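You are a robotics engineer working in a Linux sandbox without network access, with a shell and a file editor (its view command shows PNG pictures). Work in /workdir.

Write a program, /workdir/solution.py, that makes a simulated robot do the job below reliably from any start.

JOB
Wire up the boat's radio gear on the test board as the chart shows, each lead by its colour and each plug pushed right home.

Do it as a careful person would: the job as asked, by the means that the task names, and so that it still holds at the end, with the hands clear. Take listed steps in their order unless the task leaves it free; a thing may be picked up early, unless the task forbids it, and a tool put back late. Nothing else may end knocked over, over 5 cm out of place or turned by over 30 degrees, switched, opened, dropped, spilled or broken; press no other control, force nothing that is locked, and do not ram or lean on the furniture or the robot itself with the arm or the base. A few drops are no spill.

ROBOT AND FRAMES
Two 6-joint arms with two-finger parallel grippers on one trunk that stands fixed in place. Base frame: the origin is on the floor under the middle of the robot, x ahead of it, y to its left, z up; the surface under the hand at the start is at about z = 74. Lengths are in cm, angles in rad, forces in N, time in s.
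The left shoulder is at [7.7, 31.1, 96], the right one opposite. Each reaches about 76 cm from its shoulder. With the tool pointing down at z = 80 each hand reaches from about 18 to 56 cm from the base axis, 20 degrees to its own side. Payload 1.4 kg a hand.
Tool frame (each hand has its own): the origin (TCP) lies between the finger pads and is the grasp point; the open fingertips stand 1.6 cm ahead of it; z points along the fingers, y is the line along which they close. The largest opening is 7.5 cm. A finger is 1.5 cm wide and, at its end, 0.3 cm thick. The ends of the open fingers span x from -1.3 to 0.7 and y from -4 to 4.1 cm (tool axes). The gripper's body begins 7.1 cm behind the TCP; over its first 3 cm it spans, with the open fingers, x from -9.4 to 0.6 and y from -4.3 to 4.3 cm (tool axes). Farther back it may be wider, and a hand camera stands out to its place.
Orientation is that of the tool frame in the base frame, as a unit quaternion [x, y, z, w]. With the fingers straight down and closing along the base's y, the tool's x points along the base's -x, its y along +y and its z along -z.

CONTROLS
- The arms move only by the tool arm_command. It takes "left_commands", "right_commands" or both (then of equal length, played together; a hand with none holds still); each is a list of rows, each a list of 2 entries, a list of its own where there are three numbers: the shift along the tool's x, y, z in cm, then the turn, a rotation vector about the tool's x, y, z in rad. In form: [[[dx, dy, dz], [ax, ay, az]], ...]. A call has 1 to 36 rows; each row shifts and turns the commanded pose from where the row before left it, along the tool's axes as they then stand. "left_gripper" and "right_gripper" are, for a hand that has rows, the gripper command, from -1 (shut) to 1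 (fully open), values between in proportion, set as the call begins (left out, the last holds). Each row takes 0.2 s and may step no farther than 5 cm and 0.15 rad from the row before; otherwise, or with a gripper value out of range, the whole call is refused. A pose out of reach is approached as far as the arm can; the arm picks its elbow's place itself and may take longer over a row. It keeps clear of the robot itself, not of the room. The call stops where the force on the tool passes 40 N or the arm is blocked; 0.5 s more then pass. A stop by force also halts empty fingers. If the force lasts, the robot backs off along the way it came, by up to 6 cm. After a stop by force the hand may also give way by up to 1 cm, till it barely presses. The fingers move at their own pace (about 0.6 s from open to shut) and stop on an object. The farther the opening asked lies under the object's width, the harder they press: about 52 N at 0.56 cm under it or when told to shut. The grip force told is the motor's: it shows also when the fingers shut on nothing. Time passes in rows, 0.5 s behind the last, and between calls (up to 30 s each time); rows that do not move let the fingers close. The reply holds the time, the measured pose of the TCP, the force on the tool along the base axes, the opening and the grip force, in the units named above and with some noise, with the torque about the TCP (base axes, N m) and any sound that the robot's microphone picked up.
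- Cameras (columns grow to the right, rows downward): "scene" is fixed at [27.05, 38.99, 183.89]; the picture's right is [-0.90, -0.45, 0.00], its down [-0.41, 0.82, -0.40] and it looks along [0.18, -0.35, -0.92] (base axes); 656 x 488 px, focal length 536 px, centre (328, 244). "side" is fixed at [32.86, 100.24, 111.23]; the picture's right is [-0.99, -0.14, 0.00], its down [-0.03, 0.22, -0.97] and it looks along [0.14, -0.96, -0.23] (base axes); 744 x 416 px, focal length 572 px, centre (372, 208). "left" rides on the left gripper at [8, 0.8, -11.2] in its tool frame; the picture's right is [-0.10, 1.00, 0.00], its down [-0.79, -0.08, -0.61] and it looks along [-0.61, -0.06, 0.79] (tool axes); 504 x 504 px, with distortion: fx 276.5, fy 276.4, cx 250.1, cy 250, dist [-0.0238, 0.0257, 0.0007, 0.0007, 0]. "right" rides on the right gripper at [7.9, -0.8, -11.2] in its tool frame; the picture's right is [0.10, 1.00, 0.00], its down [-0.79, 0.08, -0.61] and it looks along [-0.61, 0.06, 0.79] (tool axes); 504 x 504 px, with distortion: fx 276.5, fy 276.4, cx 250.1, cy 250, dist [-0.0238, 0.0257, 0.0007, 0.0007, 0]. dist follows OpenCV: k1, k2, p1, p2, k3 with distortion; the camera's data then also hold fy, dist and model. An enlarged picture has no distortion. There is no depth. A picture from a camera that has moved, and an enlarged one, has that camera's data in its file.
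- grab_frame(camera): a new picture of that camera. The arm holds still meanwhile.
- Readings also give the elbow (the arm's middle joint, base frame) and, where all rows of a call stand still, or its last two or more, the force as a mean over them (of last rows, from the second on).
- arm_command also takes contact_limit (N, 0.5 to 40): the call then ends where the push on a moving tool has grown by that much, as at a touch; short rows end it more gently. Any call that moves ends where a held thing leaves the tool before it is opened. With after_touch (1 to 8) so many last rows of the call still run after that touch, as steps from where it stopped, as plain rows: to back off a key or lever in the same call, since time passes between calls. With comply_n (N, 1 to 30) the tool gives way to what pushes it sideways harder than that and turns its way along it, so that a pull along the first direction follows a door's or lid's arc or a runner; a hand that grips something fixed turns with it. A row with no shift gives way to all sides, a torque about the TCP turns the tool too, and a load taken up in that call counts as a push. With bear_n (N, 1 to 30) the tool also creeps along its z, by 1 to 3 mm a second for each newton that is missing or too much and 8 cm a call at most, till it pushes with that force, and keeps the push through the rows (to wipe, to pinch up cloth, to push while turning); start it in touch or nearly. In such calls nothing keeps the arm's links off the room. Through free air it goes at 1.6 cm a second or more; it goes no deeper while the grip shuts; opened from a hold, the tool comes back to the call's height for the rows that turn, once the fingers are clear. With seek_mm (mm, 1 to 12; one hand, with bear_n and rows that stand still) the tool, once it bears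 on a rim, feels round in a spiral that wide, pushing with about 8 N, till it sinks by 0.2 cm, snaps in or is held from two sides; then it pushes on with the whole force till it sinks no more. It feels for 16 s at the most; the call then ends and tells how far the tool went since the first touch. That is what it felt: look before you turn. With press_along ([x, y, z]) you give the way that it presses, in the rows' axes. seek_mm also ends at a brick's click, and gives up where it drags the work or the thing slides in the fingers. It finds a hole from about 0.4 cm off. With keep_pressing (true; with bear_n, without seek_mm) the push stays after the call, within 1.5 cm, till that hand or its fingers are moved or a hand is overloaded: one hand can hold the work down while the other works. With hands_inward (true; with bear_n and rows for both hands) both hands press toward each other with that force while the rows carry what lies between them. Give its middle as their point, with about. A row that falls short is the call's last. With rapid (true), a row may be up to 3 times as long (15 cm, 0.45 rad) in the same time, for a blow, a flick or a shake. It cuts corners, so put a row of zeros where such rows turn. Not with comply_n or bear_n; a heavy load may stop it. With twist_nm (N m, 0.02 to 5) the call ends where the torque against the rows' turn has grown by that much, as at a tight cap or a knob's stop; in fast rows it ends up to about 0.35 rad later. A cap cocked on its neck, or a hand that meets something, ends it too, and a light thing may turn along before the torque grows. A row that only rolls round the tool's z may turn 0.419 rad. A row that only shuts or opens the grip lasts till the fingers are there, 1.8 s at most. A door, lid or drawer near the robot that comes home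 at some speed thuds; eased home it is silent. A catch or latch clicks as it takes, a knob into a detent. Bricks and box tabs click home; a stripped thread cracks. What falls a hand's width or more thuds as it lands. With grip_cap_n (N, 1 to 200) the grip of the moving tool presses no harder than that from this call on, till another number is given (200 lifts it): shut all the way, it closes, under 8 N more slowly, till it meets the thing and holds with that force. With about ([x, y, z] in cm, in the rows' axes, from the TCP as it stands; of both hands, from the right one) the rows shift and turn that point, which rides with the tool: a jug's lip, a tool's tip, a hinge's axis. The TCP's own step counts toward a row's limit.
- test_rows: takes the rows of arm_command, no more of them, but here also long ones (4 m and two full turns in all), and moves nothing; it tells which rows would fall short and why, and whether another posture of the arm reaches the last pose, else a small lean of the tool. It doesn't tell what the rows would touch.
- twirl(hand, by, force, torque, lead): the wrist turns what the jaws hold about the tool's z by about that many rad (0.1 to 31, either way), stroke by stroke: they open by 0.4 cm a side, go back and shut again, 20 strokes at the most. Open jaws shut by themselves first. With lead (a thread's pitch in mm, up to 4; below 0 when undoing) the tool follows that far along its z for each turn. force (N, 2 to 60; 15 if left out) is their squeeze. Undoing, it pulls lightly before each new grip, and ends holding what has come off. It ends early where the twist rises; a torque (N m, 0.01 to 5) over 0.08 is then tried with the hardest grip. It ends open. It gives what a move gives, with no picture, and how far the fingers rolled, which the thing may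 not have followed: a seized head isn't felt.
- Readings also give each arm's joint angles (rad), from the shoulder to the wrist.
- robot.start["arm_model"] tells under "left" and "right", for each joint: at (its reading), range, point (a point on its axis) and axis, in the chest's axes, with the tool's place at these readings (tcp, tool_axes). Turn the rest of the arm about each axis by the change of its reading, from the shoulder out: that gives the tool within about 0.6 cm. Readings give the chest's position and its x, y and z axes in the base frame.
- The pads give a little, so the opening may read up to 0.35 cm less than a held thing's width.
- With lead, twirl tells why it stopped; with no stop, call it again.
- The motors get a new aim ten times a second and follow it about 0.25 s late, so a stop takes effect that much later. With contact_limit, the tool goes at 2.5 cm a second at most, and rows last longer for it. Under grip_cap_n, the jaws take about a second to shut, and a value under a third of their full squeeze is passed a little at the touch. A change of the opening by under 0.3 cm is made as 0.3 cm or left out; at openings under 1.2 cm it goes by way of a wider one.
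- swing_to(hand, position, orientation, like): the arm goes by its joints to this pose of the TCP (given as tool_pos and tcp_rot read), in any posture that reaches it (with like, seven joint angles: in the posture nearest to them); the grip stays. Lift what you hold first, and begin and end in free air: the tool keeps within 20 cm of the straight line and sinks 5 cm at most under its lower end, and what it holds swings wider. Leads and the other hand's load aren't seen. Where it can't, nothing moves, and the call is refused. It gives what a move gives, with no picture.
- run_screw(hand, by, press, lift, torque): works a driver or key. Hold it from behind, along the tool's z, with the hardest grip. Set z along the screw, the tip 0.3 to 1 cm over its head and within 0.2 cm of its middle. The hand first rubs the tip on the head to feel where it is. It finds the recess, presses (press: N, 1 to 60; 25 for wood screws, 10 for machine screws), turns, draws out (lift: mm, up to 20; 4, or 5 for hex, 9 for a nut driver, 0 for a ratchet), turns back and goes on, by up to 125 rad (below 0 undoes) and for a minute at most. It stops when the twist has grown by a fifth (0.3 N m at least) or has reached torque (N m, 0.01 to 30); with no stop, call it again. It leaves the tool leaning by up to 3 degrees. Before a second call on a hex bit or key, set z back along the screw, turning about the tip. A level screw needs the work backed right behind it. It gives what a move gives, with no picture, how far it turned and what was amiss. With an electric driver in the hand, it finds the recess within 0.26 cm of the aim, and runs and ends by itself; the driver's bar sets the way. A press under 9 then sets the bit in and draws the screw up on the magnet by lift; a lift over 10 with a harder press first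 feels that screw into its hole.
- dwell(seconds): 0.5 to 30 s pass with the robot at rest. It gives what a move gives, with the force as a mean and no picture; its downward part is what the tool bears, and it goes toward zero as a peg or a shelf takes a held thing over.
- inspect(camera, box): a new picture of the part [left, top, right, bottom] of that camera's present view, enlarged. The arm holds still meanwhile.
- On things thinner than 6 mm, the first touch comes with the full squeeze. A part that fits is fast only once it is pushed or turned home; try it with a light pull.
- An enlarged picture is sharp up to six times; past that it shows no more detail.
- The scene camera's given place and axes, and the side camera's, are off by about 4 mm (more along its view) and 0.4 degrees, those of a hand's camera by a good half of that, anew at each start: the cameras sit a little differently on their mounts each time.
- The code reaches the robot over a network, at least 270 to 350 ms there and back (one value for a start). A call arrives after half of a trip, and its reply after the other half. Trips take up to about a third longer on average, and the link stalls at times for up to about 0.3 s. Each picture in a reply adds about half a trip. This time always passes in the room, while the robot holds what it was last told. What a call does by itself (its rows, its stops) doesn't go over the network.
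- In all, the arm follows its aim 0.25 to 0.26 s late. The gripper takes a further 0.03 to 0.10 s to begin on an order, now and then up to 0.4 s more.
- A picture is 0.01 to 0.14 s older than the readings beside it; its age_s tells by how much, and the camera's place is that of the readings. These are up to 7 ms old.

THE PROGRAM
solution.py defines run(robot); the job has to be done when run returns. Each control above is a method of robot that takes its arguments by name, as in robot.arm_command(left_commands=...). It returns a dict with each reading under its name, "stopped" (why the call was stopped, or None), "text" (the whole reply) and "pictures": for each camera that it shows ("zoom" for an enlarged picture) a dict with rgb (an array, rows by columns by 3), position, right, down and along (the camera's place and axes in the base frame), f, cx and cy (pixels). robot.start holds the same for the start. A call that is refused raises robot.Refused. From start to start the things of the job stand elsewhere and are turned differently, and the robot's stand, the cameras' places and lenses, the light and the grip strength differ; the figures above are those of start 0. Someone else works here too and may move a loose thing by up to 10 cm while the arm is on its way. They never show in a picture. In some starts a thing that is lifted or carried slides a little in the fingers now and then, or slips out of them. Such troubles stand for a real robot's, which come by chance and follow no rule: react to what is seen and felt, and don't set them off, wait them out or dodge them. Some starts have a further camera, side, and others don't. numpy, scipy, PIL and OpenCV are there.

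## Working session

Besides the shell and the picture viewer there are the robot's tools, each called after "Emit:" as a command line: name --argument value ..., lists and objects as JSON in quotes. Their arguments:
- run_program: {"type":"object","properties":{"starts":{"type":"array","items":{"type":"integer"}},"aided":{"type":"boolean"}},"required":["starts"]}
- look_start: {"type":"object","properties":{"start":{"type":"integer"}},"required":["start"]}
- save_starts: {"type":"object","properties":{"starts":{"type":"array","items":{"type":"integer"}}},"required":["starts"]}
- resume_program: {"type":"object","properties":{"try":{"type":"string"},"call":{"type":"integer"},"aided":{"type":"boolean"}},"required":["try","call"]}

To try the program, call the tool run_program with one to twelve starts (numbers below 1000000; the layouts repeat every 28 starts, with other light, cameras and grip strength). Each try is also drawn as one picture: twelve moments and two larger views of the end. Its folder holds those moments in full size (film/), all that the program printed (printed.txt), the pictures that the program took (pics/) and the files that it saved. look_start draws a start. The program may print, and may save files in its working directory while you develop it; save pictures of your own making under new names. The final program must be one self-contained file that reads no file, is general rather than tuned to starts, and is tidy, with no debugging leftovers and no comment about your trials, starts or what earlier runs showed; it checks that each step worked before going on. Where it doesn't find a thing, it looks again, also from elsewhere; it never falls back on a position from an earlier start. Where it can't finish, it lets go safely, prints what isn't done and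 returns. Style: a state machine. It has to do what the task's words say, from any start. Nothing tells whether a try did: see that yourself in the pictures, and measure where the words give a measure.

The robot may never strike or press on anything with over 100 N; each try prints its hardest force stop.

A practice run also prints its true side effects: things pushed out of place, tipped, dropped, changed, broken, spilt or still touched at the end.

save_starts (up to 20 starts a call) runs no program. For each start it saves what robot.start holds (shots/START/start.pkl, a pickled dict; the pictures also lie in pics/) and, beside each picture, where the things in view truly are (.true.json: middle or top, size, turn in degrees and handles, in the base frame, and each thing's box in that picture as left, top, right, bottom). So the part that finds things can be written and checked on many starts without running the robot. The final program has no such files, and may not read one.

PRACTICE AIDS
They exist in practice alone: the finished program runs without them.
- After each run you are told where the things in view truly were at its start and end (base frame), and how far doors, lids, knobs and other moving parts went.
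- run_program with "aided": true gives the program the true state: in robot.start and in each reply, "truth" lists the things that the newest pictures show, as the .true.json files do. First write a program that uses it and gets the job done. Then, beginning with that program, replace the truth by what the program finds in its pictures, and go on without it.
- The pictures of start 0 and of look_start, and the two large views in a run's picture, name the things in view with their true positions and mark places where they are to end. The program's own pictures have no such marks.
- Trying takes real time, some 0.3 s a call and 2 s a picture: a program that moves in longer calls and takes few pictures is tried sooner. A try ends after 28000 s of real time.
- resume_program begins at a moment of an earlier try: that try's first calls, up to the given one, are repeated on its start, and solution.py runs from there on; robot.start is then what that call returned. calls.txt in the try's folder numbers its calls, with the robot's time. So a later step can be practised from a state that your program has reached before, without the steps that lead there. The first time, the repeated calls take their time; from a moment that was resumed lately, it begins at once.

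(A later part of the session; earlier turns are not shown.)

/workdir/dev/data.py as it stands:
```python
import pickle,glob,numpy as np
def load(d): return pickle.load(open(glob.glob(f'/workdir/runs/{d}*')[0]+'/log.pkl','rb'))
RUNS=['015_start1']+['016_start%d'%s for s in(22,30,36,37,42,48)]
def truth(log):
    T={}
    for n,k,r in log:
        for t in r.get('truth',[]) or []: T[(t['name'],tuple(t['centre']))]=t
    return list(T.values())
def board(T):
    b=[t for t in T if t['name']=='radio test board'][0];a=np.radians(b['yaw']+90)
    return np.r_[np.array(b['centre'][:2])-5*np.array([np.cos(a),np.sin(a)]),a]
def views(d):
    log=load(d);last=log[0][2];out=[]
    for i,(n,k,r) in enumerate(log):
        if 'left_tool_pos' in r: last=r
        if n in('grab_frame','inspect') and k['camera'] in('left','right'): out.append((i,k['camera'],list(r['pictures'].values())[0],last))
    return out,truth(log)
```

```bash
cd /workdir; cat src/e_job.py
```

```text
# ---------------------------------------------------------------------------- the job
LOOKOUTS = [(-21, 24, 27), (-21, 15, 29), (-17, 31, 29), (-24, 9, 30)]      # of the left hand
MOST_ROUNDS = 45
FAIR_COST = 4.0       # a plug that is more awkward to take than this is laid out anew first
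PUSH_FORCES = (21, 27, 33)
HOLD_FORCE = 20
AIM_OFFSETS = [(0, 0.15), (0, 0.4), (0, -0.1), (0.3, 0.15), (-0.3, 0.15)]   # y and z


class Job:
    """The state machine. Each state is a method that returns the next state."""

    def __init__(self, robot):
        self.rig = Rig(robot)
        self.seated = {}          # socket: colour of the plug that is home in it
        self.survey = None
        self.task = None
        self.carrying = False
        self.hold = None          # the held plug's frame in the hand's
        self.holding = None       # the pose of the hand that steadies the board
        self.socket = None        # where the socket was last sighted
        self.lag = 0.0
        self.misses = 0           # of the held plug
        self.stumbles = 0         # since the last look over the table
        self.blind_looks = 0      # that showed nothing to do, in a row
        self.rounds = 0
        self.efforts = dict.fromkeys(CHART, 0)    # tasks since a lead's last plug went home

    def run(self, state=None):
        state = state or self.look_over
        while state:
            dev_state(self, state)  # dev
            try:
                state = state()
            except Setback as setback:
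                print(f'{state.__name__}: {setback}')
                self.stumbles += 1
                state = (None if state == self.finish else
                         self.recover if self.stumbles < 6 else self.finish)
        self.report()

    def report(self):
        missing = [f'{colour} ({sum(socket not in self.seated for socket in sockets)} not home)'
                   for colour, sockets in CHART.items() if not set(sockets) <= set(self.seated)]
        print('Not done: ' + ', '.join(missing) if missing else 'All eight plugs are home.')

    @property
    def arm(self):
        return self.task.grip.arm

    @property
    def helper(self):
        return self.rig.other(self.arm)

    # ------------------------------------------------------------------------ looking
    def park(self, arm):
        arm.swing(inverse(self.rig.board) @ hand_pose([28, SIDES[arm.side] * 36, 101], 0, rad(15)))

    def view_of_board(self, arm):
        view = arm.look()
        expected = view.tool
        share = fit_board(view, expected, 1) if self.survey else 0
        if share < 0.65:
            view.tool = expected
            search_board(view, 16, 0.35)
            share = fit_board(view, view.tool, 3)
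        dev('view', arm.side, share)  # dev
        if share < 0.55:
            raise Setback('the board does not show')
        return view

    def look_over(self):
        """Looks at the board and the table with both hands."""
        rig = self.rig
        x, y, z = LOOKOUTS[(self.blind_looks + max(0, self.stumbles - 1)) % len(LOOKOUTS)]
        for arm in sorted(rig.arms, key=lambda arm: SIDES[arm.side] * arm.pose[1, 3]):
            arm.swing(hand_pose([x, y * SIDES[arm.side], z], 0, rad(15)))
            arm.opening = 0
        rig.play({arm: [arm.aim] * 4 for arm in rig.arms})
        views = [self.view_of_board(arm) for arm in rig.arms]

        def misfit(place):
            skews = [inverse(arm.reading) @ on_table(*place) @ view.tool
                     for arm, view in zip(rig.arms, views)]
            return np.concatenate([np.r_[(apply(skew, SKEW_PIVOT) - SKEW_PIVOT) / 0.5,
                                         rotation_of(skew) / 0.05] for skew in skews])

        rig.board = on_table(*best_fit(misfit, [*rig.board[:2, 3], 0]))
        for arm, view in zip(rig.arms, views):
            arm.believe(view.tool)
        self.survey = Survey(views, self.seated)
        self.seated, self.stumbles, self.task = dict(self.survey.seated), 0, None
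        dev_survey(self)  # dev
        return self.choose

    def choose(self):
        """Picks the next task, lead by lead; a lead that gives trouble waits for the others."""
        self.rounds += 1
        if len(self.seated) == 2 * len(CHART) or self.rounds > MOST_ROUNDS:
            return self.finish
        for colour in sorted(CHART, key=lambda colour: self.efforts[colour] // 4):
            if not set(CHART[colour]) <= set(self.seated):
                self.task = Lead(self.survey, self.rig, colour).next_task(
                    FAIR_COST + 1.5 * self.efforts[colour])
                if self.task:
                    dev_task(self.task)  # dev
                    self.efforts[colour] += 1
                    self.blind_looks = 0
                    return self.take
        self.blind_looks += 1
        return self.look_over if self.blind_looks < 2 * len(LOOKOUTS) else self.finish

    # ------------------------------------------------------------------------ taking
    def find_below(self):
        """Where the piece lies that the hand hovers over."""
        arm, piece = self.arm, self.task.piece
        view = arm.look(piece.centre + UP * 0.8, 6)
        if self.task.by_cord:
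            found = find_cord(view, piece)
            if found:
                return found
            raise Setback(f'the {piece.colour} cord is not where it was')
        offsets = np.arange(-2.6, 2.7, 0.2)
        places = piece.centre + np.array([[x, y, 0] for x in offsets for y in offsets])
        for found in find_plugs(view, piece.colour, places):
            if abs(wrap(found.yaw - piece.yaw)) < 0.6:
                state, share = fit_plug(view, piece.colour, np.r_[found.centre, found.yaw, 0],
                                        np.array([1, 1, 0.3, 0.3, 0.05]))
                dev('hover', found.score, state[:3] - piece.centre, np.degrees([wrap(state[3] - piece.yaw), state[4]]), share)  # dev
                if share > 0.35:
                    return Plug(piece.colour, state[:3], state[3])
        raise Setback(f'the {piece.colour} plug is not where it was')

    def take(self):
        arm, grip = self.arm, self.task.grip
        self.park(self.helper)
        goal = grip.onto(self.task.piece)
        arm.swing(lifted(goal, 16))
        arm.opening = grip.opening
        arm.move(lifted(goal, HOVER + 2))
        self.lag = arm.lag_at(lifted(goal, HOVER + 2))
        arm.move(lifted(goal, HOVER), step=1, lag=self.lag)
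        self.task.piece = self.find_below()
        goal = grip.onto(self.task.piece)
        if arm.margin(goal) < 0:
            raise Setback('the hand cannot turn to the plug')
        for _ in range(4):
            arm.move(lifted(goal, HOVER), lifted(goal, 1.8), step=1, lag=self.lag)
            self.lag = self.lag + arm.lag_at(lifted(goal, 1.8))
            dev('above', arm.pose[:3, 3] - lifted(goal, 1.8)[:3, 3])  # dev
            if np.linalg.norm((arm.pose - lifted(goal, 1.8))[:3, 3]) < 0.3:
                break
        arm.move(lifted(goal, -0.6), step=0.5, lag=self.lag)
        dev('down', arm.pose[:3, 3] - goal[:3, 3], self.rig.reply[arm.side + '_contact_force'])  # dev
        arm.set_opening(0)
        dev('shut', arm.pose[:3, 3] - goal[:3, 3], arm.width)  # dev
        self.carrying = True
        arm.move(lifted(goal, 4), step=1.5, lag=self.lag)
        least, most = (0.1, 0.7) if self.task.by_cord else (0.85, 1.6)
        if not least < arm.width < most:
            raise Setback(f'the fingers have not got it (opening {arm.width} cm)')
        if self.task.spot:
            return self.lay_down
        self.hold = inverse(grip.pose(np.zeros(3), 0))
        self.check_hold()
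        return self.carry

    def check_hold(self, view=None):
        """Measures how the plug sits in the fingers, and whether it can be plugged so."""
        arm, grip = self.arm, self.task.grip
        if not 0.85 < arm.width < 1.3:
            raise Setback(f'the fingers do not hold the plug alone (opening {arm.width} cm)')
        view = view or arm.look(apply(arm.pose @ self.hold, EX * 0.3), 2.1)
        pose, view.tool = view.tool, grip.pose(np.zeros(3), 0)
        last = view.tool @ self.hold
        start = np.r_[last[:3, 3], np.arctan2(last[1, 0], last[0, 0]), np.arcsin(last[2, 0])]
        state, share = fit_plug(view, self.task.piece.colour, np.zeros(5),
                                np.array([0.5, 0.15, 0.08, 0.08, 0.15]), start, held=True)
        dev('hold', state[:3], np.degrees(state[3:]), share, arm.width)  # dev
        self.hold, view.tool = inverse(view.tool) @ plug_frame(state), pose
        if share < 0.35 or not (-0.65 < state[0] < 1.0 and -0.15 < state[4] < 0.33):
            raise Setback('the plug sits badly in the fingers')

    def lay_down(self):
        """Carries what the hand holds to its spot, and lets go of it on the table."""
        arm, task = self.arm, self.task
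        poses = route(task.grip, task.piece, task.spot, task.summit)
        if task.summit is not None:  # dev
            arm.move(*poses[:2], step=2.5, rest=5)  # dev
            dev_peek(self)  # dev
            poses = poses[1:]  # dev
        arm.move(*poses, step=2.5)
        goal, lag = task.grip.pose(task.spot.centre, task.spot.yaw), arm.lag_at(poses[-1])
        arm.move(lifted(goal, 1.5), lifted(goal, -0.8), step=(1.5, 0.5), lag=lag)
        dev('laid', arm.pose[:3, 3] - goal[:3, 3], arm.width, self.rig.reply[arm.side + '_contact_force'])  # dev
        arm.set_opening(2.8)
        self.carrying = False
        arm.move(lifted(goal, 3), lifted(goal, 15), step=(1, 3), lag=lag, rest=0)
        return self.look_over

    # ------------------------------------------------------------------------ plugging
    @property
    def pin(self):
        """The tip of the held plug's pin, in the hand's frame."""
        return apply(self.hold, EX * (BODY_LENGTH / 2 + PIN_LENGTH[self.task.piece.colour]))

    def facing(self, point):
        """The hand's pose that has the pin's tip at a point and square to the board."""
        upright = hand_pose(np.zeros(3), 0, self.task.grip.pitch)
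        axis = upright[:3, :3] @ self.hold[:3, 0]
        return frame(point) @ turned(np.cross(axis, EX)) @ upright @ frame(-self.pin)

    def carry(self):
        arm = self.arm
        gate = self.facing([-GATE_GAP, self.task.socket, CARRY_HEIGHT])
        high = lifted(arm.pose, CARRY_HEIGHT - apply(arm.pose, self.pin)[2])
        arm.move(high, frame(EX * min(0, -8 - high[0, 3])) @ high, gate, rest=3)
        return self.sight_board

    def sight_board(self):
        view = self.arm.look()
        share = fit_board(view, view.tool, 0.5)
        dev('gate', share, view.tool[:3, 3] - self.arm.pose[:3, 3], np.degrees(rotation_of(view.tool @ inverse(self.arm.pose))))  # dev
        if share < 0.35:
            raise Setback('the board is not where it was')
        self.arm.believe(view.tool)
        self.check_hold()
        return self.steady_board

    def steady_board(self):
        """Sets the other hand's shut fingers on the board."""
        helper = self.helper
        self.holding = holding_pose(self.survey, helper, self.task.socket)
        helper.swing(lifted(self.holding, 11))
        helper.move(lifted(self.holding, 4), step=2)
        helper.move(lifted(self.holding, -0.7), step=1, lag=helper.lag_at(lifted(self.holding, 4)))
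        dev('holder', apply(helper.pose, FINGER_HEEL) - apply(self.holding, FINGER_HEEL), apply(self.holding, FINGER_HEEL))  # dev
        self.socket, self.lag, self.misses = socket_point(self.task.socket), 0.0, 0
        return self.approach

    def pin_offset(self):
        return apply(self.arm.pose, self.pin) - self.socket

    def sight_socket(self, span):
        """Measures the plug in the fingers and the socket's ring in one picture."""
        view = self.arm.look(self.socket - EX * 2.0, 2.2 + span)
        self.check_hold(view)
        centre, share = fit_ring(view, search_ring(view, self.socket, span) if span else self.socket)
        dev('ring', centre - socket_point(self.task.socket), share)  # dev
        if share > 0.27:
            self.socket = centre
        return share

    def approach(self):
        """Brings the pin before its socket, so that the ring shows between the fingers."""
        aside = [-RUN_UP_GAP, 0.3 * self.arm.camera_mount[1, 3], -0.1]
        for span, least in ((0.9, 0.5), (0.9, 0.45), (1.4, 0.4), (0.9, 0.3)):
            goal = self.facing(self.socket + aside)
            self.arm.move(frame(-EX * 1.5) @ goal, goal, step=(1.5, 0.5), lag=self.lag)
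            self.lag = self.lag + self.arm.lag_at(goal)
            dev('first', self.pin_offset())  # dev
            if self.sight_socket(span) > least:
                return self.line_up
        raise Setback('the socket does not show')

    @property
    def target(self):
        return self.socket + np.r_[0, AIM_OFFSETS[self.misses]]

    def line_up(self):
        """Runs the pin up to the socket, again and again, until it comes to rest before it."""
        arm, sighted = self.arm, False
        for run in range(10):
            goal = self.facing(self.target - EX * READY_GAP)
            arm.move(frame(EX * (READY_GAP - RUN_UP_GAP)) @ goal, goal, step=(0.7, 0.3), lag=self.lag)
            self.lag = self.lag + arm.lag_at(goal) * (0.9 if run < 2 else 0.6)
            if not sighted and np.linalg.norm((apply(arm.pose, self.pin) - self.target)[1:]) < 0.3:
                self.sight_socket(0)
                sighted = True
            error = apply(arm.pose, self.pin) - self.target
            dev('run', error)  # dev
            if sighted and np.linalg.norm(error[1:]) < 0.12 + 0.015 * run:
                return self.push_home
        raise Setback('the pin does not come to rest before its socket')

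    def push_home(self):
        """Pushes, harder each time, while the other hand bears on the board, till it snaps."""
        arm, helper, colour = self.arm, self.helper, self.task.piece.colour
        ready = self.facing(self.target - EX * READY_GAP)
        goal = self.facing(self.target + EX * 0.6)
        inside = arm.aim + arm.solve(goal) - arm.solve(ready)
        steadying = helper.aim
        heading = unit(self.holding[:3, 2] * [1, 1, 0])
        press = helper.push(self.holding, FINGER_HEEL, HOLD_FORCE * (-UP - 0.2 * heading - 0.1 * EX))
        rows = np.arange(30)
        for force in PUSH_FORCES:
            self.rig.heard = ''
            push = arm.push(goal, self.pin, (EX - 0.12 * UP) * force)
            self.rig.play({
                helper: [steadying + press * share
                         for share in np.interp(rows, (3, 10, 23, 28), (0, 1, 1, 0))],
                arm: [inside + (arm.aim - inside) * outside + push * share for outside, share in
                      zip(np.interp(rows, (-1, 6), (1, 0)),
                          np.interp(rows, (6, 10, 18, 22, 27), (0, 0.2, 1, 1, 0)))]})
            dev('push', force, self.pin_offset(), self.rig.heard, apply(helper.pose, FINGER_HEEL) - apply(self.holding, FINGER_HEEL))  # dev
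            if 'snap' in self.rig.heard or 'click' in self.rig.heard:
                self.seated[self.task.socket], self.efforts[colour] = colour, 0
                return self.let_go
            if self.pin_offset()[0] < 0.2:
                break
        self.misses += 1
        if self.misses == len(AIM_OFFSETS):
            raise Setback(f'the {colour} plug does not go home')
        return self.approach

    def let_go(self):
        arm, pose = self.arm, self.arm.pose
        arm.move(pose, lag=self.lag, rest=0)
        arm.set_opening(2.6)
        self.carrying = False
        arm.move(frame([-0.6, 0, 3]) @ pose, frame([-4, 0, 15]) @ pose, step=(1, 3), lag=self.lag,
                 rest=0)
        self.helper.move(lifted(self.holding, 11), rest=0)
        self.holding = None
        return self.look_over

    # ------------------------------------------------------------------------ setbacks
    def back_off(self, arm, height):
        """Draws a hand back from the board's face, and lifts it."""
        pose = arm.pose
        if -7 < pose[0, 3] < 0.5 and abs(pose[1, 3]) < 27 and pose[2, 3] < SOCKET_HEIGHT + 3:
            pose = frame(EX * (-7 - pose[0, 3])) @ pose
        arm.move(pose, lifted(pose, max(0, height - pose[2, 3])), step=(1, 2.5))

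    def recover(self):
        """Brings the hands clear; what a hand still holds is laid down in the open."""
        task = self.task
        self.carrying = self.carrying and self.arm.width > 0.1 and self.stumbles < 4
        if self.carrying:
            self.back_off(self.arm, 6)
        elif task:
            self.arm.set_opening(2.8)
            self.back_off(self.arm, 16)
        if self.holding is not None:
            self.holding = None
            self.back_off(self.helper, 18)
        if not self.carrying:
            return self.look_over
        grip = replace(task.grip, twist=0.0)
        held = self.arm.pose @ inverse(grip.pose(np.zeros(3), 0))
        piece = Plug(task.piece.colour, np.r_[held[:2, 3], BODY_RADIUS],
                     np.arctan2(held[1, 0], held[0, 0]))
        lead = Lead(self.survey, self.rig, piece.colour)
        plan = (not task.by_cord and self.stumbles == 1
                and lead.laying_task(piece, grip, lead.mate(task.piece)))
        back = replace(task.piece, yaw=task.piece.yaw + task.grip.twist)
        self.task = Task(piece, grip, 0, spot=plan.spot if plan else back, by_cord=task.by_cord)
        dev_task(self.task)  # dev
        return self.lay_down

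    def finish(self):
        for arm in self.rig.arms:
            if arm.width > 0.1:
                arm.set_opening(2.8)
            self.back_off(arm, 16)
            self.park(arm)


def run(robot):
    Job(robot).run()
```

```bash
cd /workdir; cat src/b_vision.py
```

```text
# ---------------------------------------------------------------------------- pictures
def sample(image, pixels, border=cv2.BORDER_REPLICATE):
    """The image at rows of (column, row) positions."""
    pixels = pixels.astype(np.float32)
    return cv2.remap(image, pixels[..., 0], pixels[..., 1], cv2.INTER_LINEAR, borderMode=border)


def raw_shades(rgb):
    levels = np.log(cv2.GaussianBlur(rgb.astype(np.float32), (0, 0), 0.6) + 6)
    red, green, blue = np.moveaxis(levels, -1, 0)
    return np.stack([levels.mean(-1), red - green, blue - green], -1)


def table_shade(rgb):
    """The commonest bright colour in the part of the picture that the hand leaves free."""
    shades = raw_shades(rgb)[:len(rgb) * 2 // 5:2, ::2].reshape(-1, 3)
    shades = shades[shades[:, 0] > np.percentile(shades[:, 0], 85) - 0.5]
    shade = np.median(shades, 0)
    for spread in (0.15, 0.08, 0.05):
        shade = np.median(shades[np.linalg.norm((shades - shade)[:, 1:], axis=1) < spread], 0)
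    return shade


class View:
    """A hand camera's picture, without distortion and colour cast. `tool` places the hand,
    and so the camera, in the frame that the view is asked about."""

    def __init__(self, picture, mount, tool, opening, white):
        rgb, self.focal = picture['rgb'], picture['f']
        self.centre = np.array([picture['cx'], picture['cy']]) - 0.5
        if np.any(picture.get('dist')):
            lens = np.array([[self.focal, 0, self.centre[0]],
                             [0, picture.get('fy', self.focal), self.centre[1]], [0, 0, 1]])
            plain = lens.copy()
            plain[1, 1] = self.focal
            maps = cv2.initUndistortRectifyMap(lens, np.array(picture['dist']), None, plain,
                                               rgb.shape[1::-1], cv2.CV_32FC1)
            rgb = cv2.remap(rgb, *maps, cv2.INTER_LINEAR, borderMode=cv2.BORDER_REPLICATE)
        self.rgb = cv2.GaussianBlur(rgb.astype(np.float32), (0, 0), 0.7)
        self.shades = raw_shades(rgb) - white.astype(np.float32)
        upper = self.shades[:len(rgb) * 2 // 5]
        plain = upper[np.linalg.norm(upper[..., 1:], axis=-1) < 0.1, 0]
        self.shades[..., 0] -= (np.percentile(plain, 65) if len(plain) > upper[..., 0].size / 5
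                                else np.percentile(self.shades[..., 0], 90))
        self.mount, self.tool, self.opening = mount, tool, opening

    @property
    def eye(self):
        return apply(self.tool, self.mount[:3, 3])

    def project(self, points):
        camera = self.tool @ self.mount
        local = (points - camera[:3, 3]) @ camera[:3, :3]
        return self.centre + self.focal * local[..., :2] / np.maximum(local[..., 2:], 0.1)

    def rays(self, pixels):
        flat = (pixels - self.centre) / self.focal
        ahead = np.ones(flat.shape[:-1] + (1,))
        return np.concatenate([flat, ahead], -1) @ (self.tool @ self.mount)[:3, :3].T

    def scale_at(self, points):
        """Pixels per cm."""
        return self.focal / np.linalg.norm(points - self.eye, axis=-1)

    def unhidden(self):
        """1 where the hand does not hide the room."""
        mask = np.ones(self.shades.shape[:2], np.float32)
        parts = [[[x, y, z] for x in (-9.4, 0.8) for y in (-6.5, 6.5) for z in (-6.8, -16)]]
        for sign, pair in product((1, -1), zip(FINGER_SECTIONS, FINGER_SECTIONS[1:])):
            parts.append([[x, sign * (self.opening / 2 + y), z + 0.35] for z, front, thick in pair
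                          for x in (front, 0.8) for y in (-0.25, thick + 0.25)])
        for corners in parts:
            outline = np.clip(self.project(apply(self.tool, corners)), -4000, 4000)
            cv2.fillConvexPoly(mask, cv2.convexHull(outline.astype(np.int32)), 0)
        return mask

    def lead_mask(self, colour):
        """From 0 to 1, how much each pixel has a lead's colour."""
        own = np.array(LEAD_SHADES[colour], np.float32)
        along = self.shades[..., 1:] @ own / (own @ own)
        aside = abs(self.shades[..., 1:] @ np.array([-own[1], own[0]])) / (own @ own)
        return np.clip(2.2 * (along - aside) - 0.35, 0, 1)


# ---------------------------------------------------------------------------- the board
def cast(origin, rays):
    """For each ray: the row of BOARD_SHADES that it meets, and after how many ray lengths."""
    slope = 1 / np.where(abs(rays) < 1e-9, 1e-9, rays)[..., None, :]
    low, high = (BOARD_BOXES[:, :3] - origin) * slope, (BOARD_BOXES[:, 3:] - origin) * slope
    entries = np.minimum(low, high)
    near, far = entries.max(-1), np.maximum(low, high).min(-1)
    lengths = np.where((near < far) & (near > 0), near, np.inf)
    box, length = lengths.argmin(-1), lengths.min(-1)
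    top = np.take_along_axis(entries.argmax(-1), box[..., None], -1)[..., 0] == 2
    return np.where(np.isfinite(length), box + len(BOARD_BOXES) * top, -1), length


def board_edges():
    """Points along the edges of the board's boxes, and the edges' directions."""
    points, tangents = [], []
    for box, axis in product(BOARD_BOXES, range(3)):
        first, second = [other for other in range(3) if other != axis]
        run = np.arange(box[axis] + 0.4, box[axis + 3] - 0.3, 0.8 if axis == 1 else 0.45)
        for a, b in product(box[first::3], box[second::3]):
            edge = np.empty((len(run), 3))
            edge[:, axis], edge[:, first], edge[:, second] = run, a, b
            points.append(edge)
            tangents.append(np.tile(np.eye(3)[axis], (len(run), 1)))
    return np.vstack(points), np.vstack(tangents)


EDGE_POINTS, EDGE_TANGENTS = board_edges()


def search_board(view, span, swing):
    """Shifts and turns the view over the table to where the modules' colours fit best."""
    patches = {-1: [[-2.5, y, 0] for y in range(-26, 27, 2)],
               0: [[0, y, 1.2] for y in range(-26, 27)]}
    for index, box in enumerate(BOARD_BOXES[1:], 1):
        across = np.arange(box[1] + 0.5, box[4])
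        patches[index] = [[0, y, z] for y in across for z in (2.7, box[5] - 0.5)]
        patches[index + len(BOARD_BOXES)] = [[x, y, box[5]] for y in across for x in (0.5, 3.8, 6)]
    small, free = view.shades[::2, ::2], view.unhidden()[::2, ::2]
    likeness = {row: free * (np.exp(-(((small - BOARD_SHADES[row]) * SHADE_WEIGHTS) ** 2).sum(-1)
                                    / 0.06) - 0.25) for row in patches}
    shifts = np.array([[x, y, 0] for x in np.arange(-span, span + 0.1, 0.6)
                       for y in np.arange(-span, span + 0.1, 0.6)])
    best, board = -np.inf, np.eye(4)
    for yaw in np.arange(-swing, swing + 0.01, 0.035):
        scores = sum(sample(cv2.GaussianBlur(likeness[row].astype(np.float32), (0, 0), 1),
                            view.project(shifts[:, None] + apply(turned(UP * yaw), points)) / 2,
                            cv2.BORDER_CONSTANT).sum(1) for row, points in patches.items())
        if scores.max() > best:
            best, board = scores.max(), frame(shifts[scores.argmax()]) @ turned(UP * yaw)
    view.tool = inverse(board) @ view.tool


def locate_steps(profiles, half):
    """In each row of values: where they fall most between neighbouring windows, counted
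    from the row's middle, and by how much."""
    sums = np.cumsum(np.pad(profiles, ((0, 0), (1, 0))), 1)
    falls = (2 * sums[:, half:-half] - sums[:, :-2 * half] - sums[:, 2 * half:]) / half
    nearness = 1 - 0.25 * np.linspace(-1, 1, falls.shape[1]) ** 2
    at = (falls * nearness).argmax(1).clip(1, falls.shape[1] - 2)
    before, peak, after = (falls[np.arange(len(at)), at + step] for step in (-1, 0, 1))
    fraction = np.clip((before - after) / np.minimum(2 * (before - 2 * peak + after), -1e-6), -1, 1)
    return at + fraction - (falls.shape[1] - 1) / 2, peak


def match_board_edges(view, free, reach):
    """The board's visible edge points, where the picture has them, their normals there,
    and which of them were found."""
    pixels = view.project(EDGE_POINTS)
    normals = unit(view.project(EDGE_POINTS + 0.05 * EDGE_TANGENTS) - pixels)[:, ::-1] * [1, -1]
    back, fore = (cast(view.eye, view.rays(pixels + step * normals))[0] for step in (-1.5, 1.5))
    shown = ((back != fore) & (cast(view.eye, EDGE_POINTS - view.eye)[1] > 0.99)
             & (sample(free, pixels[None], cv2.BORDER_CONSTANT)[0] > 0.99))
    points, pixels, normals = EDGE_POINTS[shown], pixels[shown], normals[shown]
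    if len(points) == 0:
        return points, pixels, normals, np.zeros(0, bool)
    base = BOARD_SHADES[fore[shown]] * SHADE_WEIGHTS
    contrast = BOARD_SHADES[back[shown]] * SHADE_WEIGHTS - base
    scale = view.scale_at(points)
    window = max(0.25, 3.2 / np.median(scale))
    spacing = (reach + window) * scale / 30
    lines = pixels[:, None] + np.outer(spacing, np.arange(-30, 31))[..., None] * normals[:, None]
    shades = sample(view.shades, lines) * SHADE_WEIGHTS - base[:, None]
    profiles = (shades * contrast[:, None]).sum(-1) / (contrast ** 2).sum(-1)[:, None]
    offsets, falls = locate_steps(profiles.clip(-0.5, 1.5), round(30 * window / (reach + window)))
    return points, pixels + (offsets * spacing)[:, None] * normals, normals, falls > 0.3


def fit_board(view, expected, slack):
    """Moves the view until the board's edges fit; returns the share that do. The hand is
    thought to be near `expected`, give or take `slack` for the board's place on the table."""
    spread = np.array([0.05 + slack / 50, 0.04, 0.04, 0.6 + slack, 0.6 + slack, 0.45])
    pivot, free = apply(expected, SKEW_PIVOT), view.unhidden()

    def place(state):
        view.tool = (frame(pivot + state[3:]) @ turned(UP * state[0]) @ turned([*state[1:3], 0])
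                     @ frame(-pivot) @ expected)

    def errors():
        return ((view.project(points) - pixels) * normals).sum(1)

    def residuals(state):
        place(state)
        return np.r_[0.6 * robust(errors() / tolerance)[found], state / spread]

    turn = rotation_of(view.tool @ inverse(expected))
    state = np.r_[turn[2], turn[:2], apply(view.tool, SKEW_PIVOT) - pivot]
    for reach in (1.3, 0.9, 0.6, 0.4, 0.25):
        points, pixels, normals, found = match_board_edges(view, free, reach)
        if found.sum() < 30:
            return 0.0
        tolerance = np.maximum(0.8, reach * view.scale_at(points) / 4)
        state = best_fit(residuals, state, spread.clip(0, 1))
        place(state)
    return (found & (abs(errors()) < np.maximum(1.2, 0.1 * view.scale_at(points)))).mean()


# ---------------------------------------------------------------------------- the table
CELL = 0.2
MAP_ORIGIN = np.array([-34.0, -54.0])
MAP_POINTS = np.moveaxis(np.mgrid[:280, :540], 0, -1) * CELL + MAP_ORIGIN


def look_up(chart, points):
    """A map of the table at the points' x and y."""
    cells = np.round((np.asarray(points)[..., :2] - MAP_ORIGIN) / CELL).astype(int)
    return chart[cells[..., 0].clip(0, len(chart) - 1), cells[..., 1].clip(0, chart.shape[1] - 1)]


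@dataclass
class Plug:
    colour: str
    centre: np.ndarray        # of its body
    yaw: float                # where its pin points
    score: float = 0.0

    @property
    def tail(self):
        """Where the cord comes out."""
        return self.centre - (BODY_LENGTH / 2 + RELIEF_LENGTH) * direction(self.yaw)


def seated_plug(colour, socket):
    return Plug(colour, np.array([-BODY_LENGTH / 2, socket, SOCKET_HEIGHT]), 0.0)


def plug_template():
    """Points about a lying plug's centre with weights: for its body and cord, against
    anything of its colour beside and before them."""
    groups = [(1.0, product(np.linspace(-1.1, 1.1, 7), (-0.4, 0, 0.4))),
              (0.3, product((-1.9, -2.3, -2.7, -3.1), (0,))),
              (-0.6, product((-1, 0, 1), (-1.25, -1, 1, 1.25))),
              (-0.5, product((2.3, 2.7, 3.1), (-0.3, 0, 0.3))),
              (-0.3, product((-2.4, -2.9), (-0.8, 0.8)))]
    points, weights = [], []
    for weight, group in groups:
        group = [[x, y, 0] for x, y in group]
        points += group
        weights += [weight / len(group)] * len(group)
    return np.array(points), np.array(weights)


TEMPLATE_POINTS, TEMPLATE_WEIGHTS = plug_template()


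def find_plugs(view, colour, places):
    """The plugs of a colour that lie at any of these places, the likeliest first. Other
    cords may run across them."""
    own = view.lead_mask(colour) * view.unhidden()
    others = np.max([view.lead_mask(other) for other in CHART if other != colour], 0)
    covered = np.clip(own + 0.75 * cv2.dilate(others, np.ones((3, 3))) * view.unhidden(), 0, 1)

    def at(mask, points):
        return sample(mask, view.project(points), cv2.BORDER_CONSTANT)

    disc = np.array([0.4 * direction(yaw) for yaw in np.arange(6) * np.pi / 3] + [np.zeros(3)])
    places = places[np.concatenate([at(covered, part[None])[0] for part in
                                    np.array_split(places, len(places) // 30000 + 1)]) > 0.3]
    if len(places):
        around = places[:30000, None] + disc
        places = places[:30000][(at(covered, around).mean(1) > 0.6) & (at(own, around).mean(1) > 0.1)]
    if not len(places):
        return []
    yaws, wanted = rad(np.arange(-180, 180, 6)), TEMPLATE_WEIGHTS.clip(0)
    scores = np.zeros((len(yaws), len(places)))
    for row, yaw in zip(scores, yaws):
        points = places[:, None] + apply(turned(UP * yaw), TEMPLATE_POINTS)
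        shown = at(own, points)
        row += at(covered, points) @ wanted + shown @ (TEMPLATE_WEIGHTS - wanted)
        row *= shown @ wanted > 0.6
    plugs = []
    while scores.max() > 0.95:
        turn, place = np.unravel_index(scores.argmax(), scores.shape)
        plugs.append(Plug(colour, places[place], yaws[turn], scores.max()))
        scores[:, np.linalg.norm(places - places[place], axis=1) < 2.8] = 0
    return plugs


def find_cord(view, piece):
    """The stretch of cord nearest to where this one is expected; None if there is none."""
    mask = view.lead_mask(piece.colour) * view.unhidden()
    offsets, turns = np.arange(-2.5, 2.51, 0.05), np.arange(-0.5, 0.51, 0.05)
    centres = piece.centre + np.outer(offsets, direction(piece.yaw + np.pi / 2))
    scores = np.array([sample(mask, view.project(
        centres[:, None] - UP * (BODY_RADIUS - CORD_RADIUS)
        + np.outer(np.linspace(-1.5, 1.5, 15), direction(piece.yaw + turn))),
        cv2.BORDER_CONSTANT).mean(1) for turn in turns])
    scores = ndimage.gaussian_filter(scores, 1.5) - 0.04 * abs(offsets)
    turn, offset = np.unravel_index(scores.argmax(), scores.shape)
    if scores.max() > 0.4:
        return Plug(piece.colour, centres[offset], piece.yaw + turns[turn], scores.max())


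def map_points(height):
    return np.dstack([MAP_POINTS, np.full(MAP_POINTS.shape[:2], height)])


def distance_to(region):
    """Signed distance of each cell of the map from a region."""
    if not region.any():
        return np.full(region.shape, 99.0)
    outside, inside = (cv2.distanceTransform(part.astype(np.uint8), cv2.DIST_L2, 5)
                       for part in (~region, region))
    return (outside - inside) * CELL


def without_thin_parts(region, radius):
    return distance_to(distance_to(region) < -radius) < radius


class Survey:
    """What lies on the table, in the board's frame, from views fitted to the board."""

    def __init__(self, views, seated):
        self.views = views
        self.seated = {socket: colour for socket, colour in seated.items()
                       if self.shows_seated(colour, socket)}
        points = map_points(0.3)
        sharpness = np.zeros(points.shape[:2])
        shades = np.zeros(points.shape, np.float32)
        self.cords = {colour: np.zeros(points.shape[:2], bool) for colour in CHART}
        for view in views:
            pixels = view.project(points)
            shown = sample(view.unhidden(), pixels, cv2.BORDER_CONSTANT) > 0.99
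            shown &= cast(view.eye, points - view.eye)[1] > 1
            better = shown & (view.scale_at(points) > sharpness)
            sharpness[better] = view.scale_at(points)[better]
            shades[better] = sample(view.shades, pixels)[better]
            for colour, cord in self.cords.items():
                cord[better] = (sample(view.lead_mask(colour), pixels) > 0.3)[better]
        self.seen = sharpness > 0
        self.chart_obstacles(cv2.GaussianBlur(shades, (0, 0), 1))
        for cord in self.cords.values():
            cord &= self.room > 0
        self.plugs = [plug for colour in CHART for plug in self.loose_plugs(colour)]

    def shows_seated(self, colour, socket):
        """False if the views that have this socket in them show no plug in it."""
        body = seated_plug(colour, socket).centre + np.outer(np.linspace(-1.3, 0.7, 9), EX)
        shown = []
        for view in self.views:
            pixels = view.project(body + np.outer([-0.4, 0, 0.4], EY)[:, None])
            if sample(view.unhidden(), pixels, cv2.BORDER_CONSTANT).min() > 0.99:
                shown.append(sample(view.lead_mask(colour), pixels).mean(1).max())
        dev('seated?', colour, socket, np.array(shown))  # dev
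        return max(shown, default=1) > 0.3

    def chart_obstacles(self, shades):
        """Finds the free table, and the distance from low things, tall things and walls."""
        plain = (np.linalg.norm(shades[..., 1:], axis=-1) < 0.14) & (shades[..., 0] > -0.7)
        bulky = without_thin_parts(self.seen & ~plain, 1.5)
        parts, _ = ndimage.label(bulky)
        bulky &= (np.bincount(parts.ravel()) * CELL ** 2 > 25)[parts]
        parts, _ = ndimage.label(without_thin_parts(self.seen & ~bulky, 1.2))
        table = parts == np.bincount(parts[parts > 0], minlength=2).argmax()
        self.room = -distance_to(table)
        columns = np.flatnonzero(table.any(0))
        x, y = MAP_POINTS[table.argmax(0)[columns], columns].T
        slope, offset = best_fit(lambda line: robust(np.polyval(line, y) - x), [0, np.median(x)])
        bulky &= MAP_POINTS[..., 0] > slope * MAP_POINTS[..., 1] + offset + 1
        outline = np.zeros(table.shape, np.uint8)
        cv2.fillConvexPoly(outline, cv2.convexHull(cv2.findNonZero(table.astype(np.uint8))), 1)
        low = ndimage.binary_fill_holes(without_thin_parts(
            bulky & (shades[..., 1] > 0.3) & (shades[..., 2] > -0.3 * shades[..., 1]), 0.6))
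        tall = without_thin_parts(bulky & (distance_to(low) > 1), 1)
        self.obstacles = [(3.0, distance_to(low) - 0.3), (10.5, distance_to(tall) - 0.7),
                          (50.0, distance_to(without_thin_parts(tall & (outline == 0), 2)))]

    def loose_plugs(self, colour):
        """The plugs of a lead that lie on the table, each from the view that shows it best."""
        places = map_points(BODY_RADIUS)[(self.room > -0.8) & (self.obstacles[0][1] > 0)]
        found = []
        for view in self.views:
            taken = [view.project(np.array([-2, y, SOCKET_HEIGHT])) for y in self.seated]
            for plug in find_plugs(view, colour, places):
                scale, pixel = view.scale_at(plug.centre), view.project(plug.centre)
                if (cast(view.eye, plug.centre - view.eye)[1] > 1
                        and all(np.linalg.norm(pixel - other) > 1.8 * scale for other in taken)):
                    found.append((plug.score + 0.2 * np.log(scale), plug))
        plugs = []
        for _, plug in sorted(found, key=lambda entry: -entry[0]):
            if all(np.linalg.norm(plug.centre - other.centre) > 2.8 for other in plugs):
                plugs.append(plug)
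        return plugs[:sum(y not in self.seated for y in CHART[colour])]

    def clutter(self, colour):
        """The map of distances from the other leads."""
        return distance_to(np.any([cord for other, cord in self.cords.items() if other != colour], 0))

    def trace_cord(self, plug):
        """Points a cm apart along a plug's cord, as far as it can be followed."""
        masks = [cv2.dilate(view.lead_mask(plug.colour) * view.unhidden(), np.ones((3, 3)))
                 for view in self.views]
        turns = np.linspace(-0.45, 0.45, 9)
        paths, yaws, gains = plug.tail[None, None], np.array([plug.yaw + np.pi]), np.zeros((1, 1))
        for step in range(1, int(CORD_LENGTH[plug.colour])):
            parents = np.repeat(np.arange(len(paths)), len(turns))
            bends = np.tile(turns, len(paths))
            yaws = yaws[parents] + bends
            points = paths[parents, -1] + np.stack([np.cos(yaws), np.sin(yaws), 0 * yaws], 1)
            points[:, 2] = np.interp(step, (2, 12), (plug.centre[2], CORD_RADIUS))
            shown = np.max([sample(mask, view.project(points[None]), cv2.BORDER_CONSTANT)[0]
                            for mask, view in zip(masks, self.views)], 0)
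            shown *= (look_up(self.room, points) > -0.3) | (step < 6)
            retraced = (np.linalg.norm(paths[parents, :-3] - points[:, None], axis=2) < 0.8).any(1)
            totals = gains[parents, -1] + shown * ~retraced - 0.35 - 0.8 * bends ** 2
            order = np.argsort(-totals)
            cells = np.round(np.c_[points[order, :2] / 0.3, yaws[order] / 0.2])
            kept = order[np.sort(np.unique(cells, axis=0, return_index=True)[1])[:300]]
            paths = np.concatenate([paths[parents[kept]], points[kept, None]], 1)
            gains, yaws = np.c_[gains[parents[kept]], totals[kept]], yaws[kept]
        best, end = np.unravel_index(gains.argmax(), gains.shape)
        return paths[best, :end + 1]

    def clearance(self, centres, radii):
        """The least room between these spheres and anything that stands on the table."""
        boxes = np.vstack([BOARD_BOXES, BOARD_FITTINGS]
                          + [[-4, y - 0.6, 0, 0, y + 0.6, 4.3] for y in self.seated])
        beyond = np.maximum(boxes[:, :3] - centres[:, None], centres[:, None] - boxes[:, 3:])
        room = (np.linalg.norm(beyond.clip(0), axis=-1) + beyond.max(-1).clip(None, 0)).min(1)
        for height, distance in self.obstacles:
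            room = np.minimum(room, np.maximum(look_up(distance, centres), centres[:, 2] - height))
        return (room - radii).min()


# ---------------------------------------------------------------------------- close-ups
def find_edges(view, values, pixels, normals, reach):
    """Where `values` falls along the normals, within `reach` pixels, and whether it does."""
    steps = np.arange(-reach - 4, reach + 4.1, 0.5)
    lines = pixels[:, None] + steps[:, None] * normals[:, None]
    offsets, falls = locate_steps(sample(values, lines), 6)
    near = np.round(offsets[:, None] + len(steps) // 2 + np.arange(-5, 6)).astype(int)
    slopes = np.linalg.norm(np.gradient(sample(view.rgb, lines), axis=1), axis=2)
    slopes = np.take_along_axis(slopes, near, 1)
    weights = np.clip(slopes - 0.5 * slopes.max(1, keepdims=True), 1e-9, None)
    edges = pixels + ((weights * steps[near]).sum(1) / weights.sum(1))[:, None] * normals
    inside = ((edges > 3) & (edges < np.array(values.shape[::-1]) - 4)).all(1)
    return edges, inside & (falls > 0.15)


def plug_frame(state):
    """From the body's centre, yaw and rise; x runs toward the pin."""
    return frame(state[:3]) @ turned(UP * state[3]) @ turned(-EY * state[4])


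def plug_outline(view, state):
    """Points of a plug's outline as the view sees it, their pixels and outward normals."""
    pose = plug_frame(state)
    eye = apply(inverse(pose), view.eye)
    away, facing = np.hypot(*eye[1:]), np.arctan2(eye[2], eye[1])

    def around(x, radius, angle):
        x, radius, angle = np.broadcast_arrays(x, radius, facing + angle)
        return np.stack([x, radius * np.cos(angle), radius * np.sin(angle)], -1)

    curves, half = [], BODY_LENGTH / 2
    for x, radius in ((np.linspace(half - 0.1, 0.15 - half, 14), np.full(14, BODY_RADIUS)),
                      (np.linspace(-half - 0.15, -half - 0.8, 4), np.linspace(0.397, 0.295, 4))):
        taper = (radius[-1] - radius[0]) / (x[-1] - x[0])
        limb = np.arccos(np.clip((radius[0] + taper * (eye[0] - x[0])) / away, -1, 1))
        curves += [(around(x, radius, angle), around(x, radius + 0.02, angle))
                   for angle in (limb, -limb)]
    limb = np.arccos(min(1, BODY_RADIUS / away))
    for x, radius in ((half, BODY_RADIUS), (0.05 - half, BODY_RADIUS - 0.015)):
        arc = (limb, 2 * np.pi - limb) if (eye[0] - x) * x > 0 else (-limb, limb)
        angles = np.linspace(*arc, 22)[1:-1]
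        curves.append((around(x, radius, angles), around(x * 1.02, radius, angles)))
    outline = []
    for points, beyond in curves:
        pixels = view.project(apply(pose, points))
        normals = unit(np.gradient(pixels, axis=0))[:, ::-1] * [1, -1]
        outward = ((view.project(apply(pose, beyond)) - pixels) * normals).sum(1)
        outline.append((points, pixels, normals * np.sign(outward)[:, None]))
    return [np.vstack(part) for part in zip(*outline)]


def fit_plug(view, colour, guess, spread, start=None, held=False):
    """A plug's state (see plug_frame) from its outline, and the share of it that fits."""
    own = np.array(LEAD_SHADES[colour], np.float32)
    values = (np.clip(view.shades[..., 1:] @ own / (own @ own), 0.05, 1.3)
              * np.clip(view.shades[..., 0] + 2.3, 0, 1))
    state = np.array(guess if start is None else start, float)
    scale = view.scale_at(state[:3])

    def errors(state):
        return ((view.project(apply(plug_frame(state), points)) - edges) * normals).sum(1)

    def residuals(state):
        return np.r_[robust(errors(state) / tolerance)[found] * tolerance / (0.04 * scale),
                     (state - guess) / spread]

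    for reach in (0.3, 0.2, 0.12, 0.07, 0.04):
        points, pixels, normals = plug_outline(view, state)
        edges, found = find_edges(view, values, pixels, normals, max(3, round(reach * scale)))
        visible = (abs(points[:, 1]) < 0.45) | (points[:, 0] < -1.15) | (not held)
        found &= visible
        tolerance = max(1.2, reach * scale / 3)
        state = best_fit(residuals, state, spread)
    return state, (found & (abs(errors(state)) < max(1.2, 0.035 * scale))).sum() / visible.sum()


def search_ring(view, guess, span):
    """Where, within `span` of the guess, the board's face looks most like a socket's ring."""
    offsets = np.arange(-span - 0.85, span + 0.86, 0.05)
    grid = np.stack(np.broadcast_arrays(0, offsets, offsets[:, None]), -1)
    face = sample(np.log(view.rgb.min(-1) + 8), view.project(guess + grid))
    radii = np.hypot(*np.mgrid[-17:18, -17:18]) * 0.05
    scores = cv2.matchTemplate(face, ((radii > 0.3) & (radii < RING_RADIUS)).astype(np.float32),
                               cv2.TM_CCOEFF_NORMED)
    row, column = np.unravel_index(scores.argmax(), scores.shape)
    return guess + grid[row + 17, column + 17]


def fit_ring(view, guess):
    """The centre of the pale ring round a socket, and the share of its rim that fits."""
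    angles = np.linspace(0, 2 * np.pi, 72, endpoint=False)
    rim = RING_RADIUS * np.stack([0 * angles, np.cos(angles), np.sin(angles)], 1)
    values, scale = np.log(view.rgb.min(-1) + 8), view.scale_at(guess)
    centre = np.array(guess, float)

    def errors(centre):
        return ((view.project(centre + rim) - edges) * normals).sum(1)

    def residuals(centre):
        return np.r_[robust(errors(centre) / tolerance)[found] * tolerance / (0.03 * scale),
                     (centre - guess) / [0.12, 0.4, 0.4]]

    for reach in (0.25, 0.15, 0.1, 0.06, 0.04):
        pixels = view.project(centre + rim)
        normals = unit(pixels - view.project(centre))
        edges, found = find_edges(view, values, pixels, normals, max(3, round(reach * scale)))
        tolerance = max(0.7, reach * scale / 4)
        centre = best_fit(residuals, centre, 0.3)
    return centre, (found & (abs(errors(centre)) < max(1, 0.02 * scale))).mean()


def camera_shift(view):
    """How far the camera sits from its given place on the hand, told by where the open
    fingers' ends show against the table; None if they do not show clearly."""
    offsets = np.arange(-0.9, 0.9, 0.02)
    grid = np.stack(np.broadcast_arrays(0, offsets, offsets[:, None]), -1)
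    heels = FINGER_HEEL + np.outer([1, -1], EY) * (view.opening / 2 + 0.15)
    shown = []
    for heel in heels:
        level = sample(view.shades[..., 0], view.project(apply(view.tool, heel + grid)))
        dark, light = np.percentile(level, [4, 75])
        parts, _ = ndimage.label(level < (dark + light) / 2)
        finger = parts == np.bincount(parts[0][parts[0] > 0], minlength=2).argmax()
        end = np.count_nonzero(finger.sum(1) > 4)
        if light - dark < 0.8 or not 12 < end < len(offsets) - 5 or finger[end - 8].sum() > 30:
            return None
        shown.append(heel + [0, offsets[finger[end - 8]].mean(), offsets[end]])
    pixels = view.project(apply(view.tool, shown))
    return best_fit(lambda shift: np.r_[
        (view.project(apply(view.tool, heels - shift)) - pixels).ravel(), shift / 0.3], np.zeros(3))
```

```bash
cd /workdir; ls runs | tail -12; cat dev/sum.sh; cat dev/fits.py dev/maps.py dev/replay.py; grep -h 'push\|holder\|STOPPED' runs/021_start23*/dev.txt | head -40
```

```text
016_start36
016_start37
016_start42
016_start48
017_start23
018_start23
019_start23
020_start23
021_start1
021_start14
021_start23
021_start8
#!/bin/bash
# sum.sh RUN [pattern] : compact log
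grep -E "${2:- (TASK|!!|push|board|END) }" /workdir/runs/$1*/dev.txt | sed -E "s/ skews.*//; s/\('spot', array\(/spot /; s/ None//g; s/ False$//; s/  +/ /g; s/\[ /[/g; s/; the commanded.*//; s/arm_command stopped: //" | cut -c1-${W:-150}
"""python dev/fits.py RUN name:call ... -> v/t.png with the present code's fits"""
import sys;sys.path.insert(0,'/workdir/dev')
from replay import *
G=current();G['dev']=lambda *a:None;np=G['np']
ims=[];lab=[]
for arg in sys.argv[1:]:
    if ':' not in arg: C=cached(arg);continue
    name,n=arg.split(':')
    for rec in C:
        if rec[0]==int(n) and name in rec[1]:
            r,im,v=refit(G,rec,1.3);print(arg,r);ims.append(im);lab.append(arg)
tile(ims,'/workdir/v/t.png',4 if len(ims)>6 else 3,size=400 if len(ims)>6 else 504,labels=lab)
import sys,glob,numpy as np
from PIL import Image,ImageDraw
d=glob.glob(f'/workdir/runs/{sys.argv[1]}*')[0];F=sorted(glob.glob(d+'/map*.png'))
if len(sys.argv)>2: F=[F[int(i)] for i in sys.argv[2:]]
I=[]
for f in F:
    im=Image.open(f).crop((20,40,520,250));ImageDraw.Draw(im).text((2,2),f[-6:-4],fill=(255,255,0));I.append(np.array(im))
c=min(3,len(I))
while len(I)%c: I.append(I[0]*0)
Image.fromarray(np.vstack([np.hstack(I[i:i+c]) for i in range(0,len(I),c)])).save('/workdir/v/m.png')
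"""capture(run) replays a run's own solution.py against its log; returns [(call, fn, view-state, args, kw, result)]"""
import sys,os,glob,pickle,copy,io,contextlib
sys.path.insert(0,'/workdir/dev')
from data import load
from tile import tile
def current():
    G={'__name__':'cur'};sys.modules['cur']=type(sys)('cur');G=sys.modules['cur'].__dict__
    exec(''.join(open(f).read() for f in sorted(glob.glob('/workdir/src/*.py')))+open('/workdir/dev/draw.py').read(),G);G['np'].set_printoptions(precision=2,suppress=True,linewidth=220);return G
def capture(run,names=('fit_plug','fit_ring','fit_board','camera_shift')):
    d=glob.glob(f'/workdir/runs/{run}*')[0];log=load(run);cwd=os.getcwd();os.makedirs('/tmp/rp',exist_ok=True);os.chdir('/tmp/rp')
    sys.modules['old']=type(sys)('old');G=sys.modules['old'].__dict__;exec(open(d+'/solution.py').read(),G);out=[];n=[0]
    class Ref(Exception): pass
    class R:
        start=log[0][2];Refused=Ref
        def __getattr__(s,name):
            def f(**k):
                n[0]+=1
                if n[0]>=len(log) or log[n[0]][0]!=name: raise KeyboardInterrupt
                return log[n[0]][2]
            return f
    def wrap(name):
        f=G[name]
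        def g(view,*a,**k):
            st=dict(view.__dict__);st['rgb']=st['rgb'].astype('f2');st['shades']=st['shades'].astype('f2');r=f(view,*a,**k);out.append((n[0],name,st,a,k,r));return r
        G[name]=g
    for x in names: wrap(x)
    G['dev_survey']=G['dev_state']=lambda *a:0
    try:
        with contextlib.redirect_stdout(io.StringIO()): G['run'](R())
    except KeyboardInterrupt: pass
    os.chdir(cwd);return out
def cached(run):
    f=f'/tmp/cap_{run}.pkl'
    if not os.path.exists(f): pickle.dump(capture(run),open(f,'wb'))
    return pickle.load(open(f,'rb'))
def view_of(G,st):
    v=object.__new__(G['View']);v.__dict__.update(st);v.rgb=v.rgb.astype('f4');v.shades=v.shades.astype('f4');return v
def dots(im,px,c,r=1.2):
    import cv2
    for p in px: cv2.circle(im,(int(p[0]*16),int(p[1]*16)),int(r*16),c,-1,cv2.LINE_AA,4)
def refit(G,rec,gain=1.5):
    np=G['np'];n,name,st,a,k,r0=rec;v=view_of(G,st);im=np.clip(v.rgb*gain,0,255).astype('u1');r=G[name](v,*a,**k)
    if name=='fit_plug': dots(im,G['plug_outline'](v,r[0])[1],(0,255,255))
    if name=='fit_ring': t=np.arange(36)/36*6.283;dots(im,v.project(r[0]+G['RING_RADIUS']*np.stack([0*t,np.cos(t),np.sin(t)],1)),(0,255,255))
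    if name=='fit_board':
        P,q,nn,ok=G['match_board_edges'](v,v.unhidden(),.25);dots(im,v.project(P[~ok]),(255,0,255),.8);dots(im,v.project(P[ok]),(0,255,0),.8)
    return r,im,v
21 holder [-0.07 -0.47 -0.14] [ 1.8  -0.97  7.  ]
27 == push_home real 75 t 53.00
28 STOPPED arm_command stopped in row 14 (left hand): the arm was blocked (hand on something outside); the commanded pose is now the measured one
28 !! push_home: arm_command stopped: stopped in row 14 (left hand): the arm was blocked (hand on something outside); the commanded pose is now the measured one
55 holder [-0.08 -0.27 -0.24] [ 1.8  -0.97  7.  ]
60 == push_home real 168 t 117.70
61 STOPPED arm_command stopped in row 14 (left hand): the arm was blocked (hand on something outside); the commanded pose is now the measured one
61 !! push_home: arm_command stopped: stopped in row 14 (left hand): the arm was blocked (hand on something outside); the commanded pose is now the measured one
80 STOPPED arm_command stopped in row 1 (right hand): the force on the tool passed its limit at 40 N (the readings are from after the stop); the commanded pose is now the measured one
103 holder [-0.05 -0.43 -0.13] [ 1.8  -0.97  7.  ]
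108 == push_home real 271 t 207.80
109 STOPPED arm_command stopped in row 13 (left hand): the arm was blocked (hand on something outside); the commanded pose is now the measured one
109 !! push_home: arm_command stopped: stopped in row 13 (left hand): the arm was blocked (hand on something outside); the commanded pose is now the measured one
136 holder [-0.2  -0.1  -0.05] [ 1.8  23.5   7.05]
142 == push_home real 355 t 279.30
143 push 21 [1.07 0.07 0.16] snap [-0.18 -0.09 -0.05]
187 holder [-0.06  0.12 -0.04] [  1.8 -10.3   6.8]
192 == push_home real 471 t 379.80
193 push 21 [ 0.3  -0.38  0.04]  [-0.04  0.12 -0.05]
194 push 27 [ 0.89 -0.42  0.19]  [ 0.03  0.04 -0.07]
195 push 33 [1.98 0.01 0.13]  [ 0.77  0.02 -0.06]
224 holder [-0.19  0.14 -0.26] [  1.8 -10.3   6.8]
229 == push_home real 595 t 465.50
230 push 21 [ 1.11 -0.11 -0.06]  [-0.16  0.14 -0.27]
231 push 27 [ 1.38 -0.05 -0.04]  [-0.1   0.12 -0.27]
232 push 33 [ 4.83 -0.28  0.17] snap [ 0.66  0.15 -0.24]
368 holder [ 0.1  -0.26 -0.12] [ 1.8 17.2  6.6]
374 == push_home real 1017 t 781.50
375 push 21 [0.77 0.11 0.08] snap [ 0.39 -0.18 -0.21]
400 holder [ 0.16 -0.27 -0.12] [ 1.8 11.9  6.6]
406 == push_home real 1107 t 844.50
407 STOPPED arm_command stopped in row 14 (left hand): the arm was blocked (hand on something outside); the commanded pose is now the measured one
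407 !! push_home: arm_command stopped: stopped in row 14 (left hand): the arm was blocked (hand on something outside); the commanded pose is now the measured one
434 holder [ 0.08 -0.08  0.02] [ 1.8 11.9  6.6]
440 == push_home real 1210 t 912.10
441 STOPPED arm_command stopped in row 15 (left hand): the arm was blocked (hand on something outside); the commanded pose is now the measured one
441 !! push_home: arm_command stopped: stopped in row 15 (left hand): the arm was blocked (hand on something outside); the commanded pose is now the measured one
470 holder [ 0.11 -0.07 -0.07] [ 1.8 11.9  6.6]
475 == push_home real 1316 t 983.50
476 STOPPED arm_command stopped in row 13 (left hand): the arm was blocked (hand on something outside); the commanded pose is now the measured one
```

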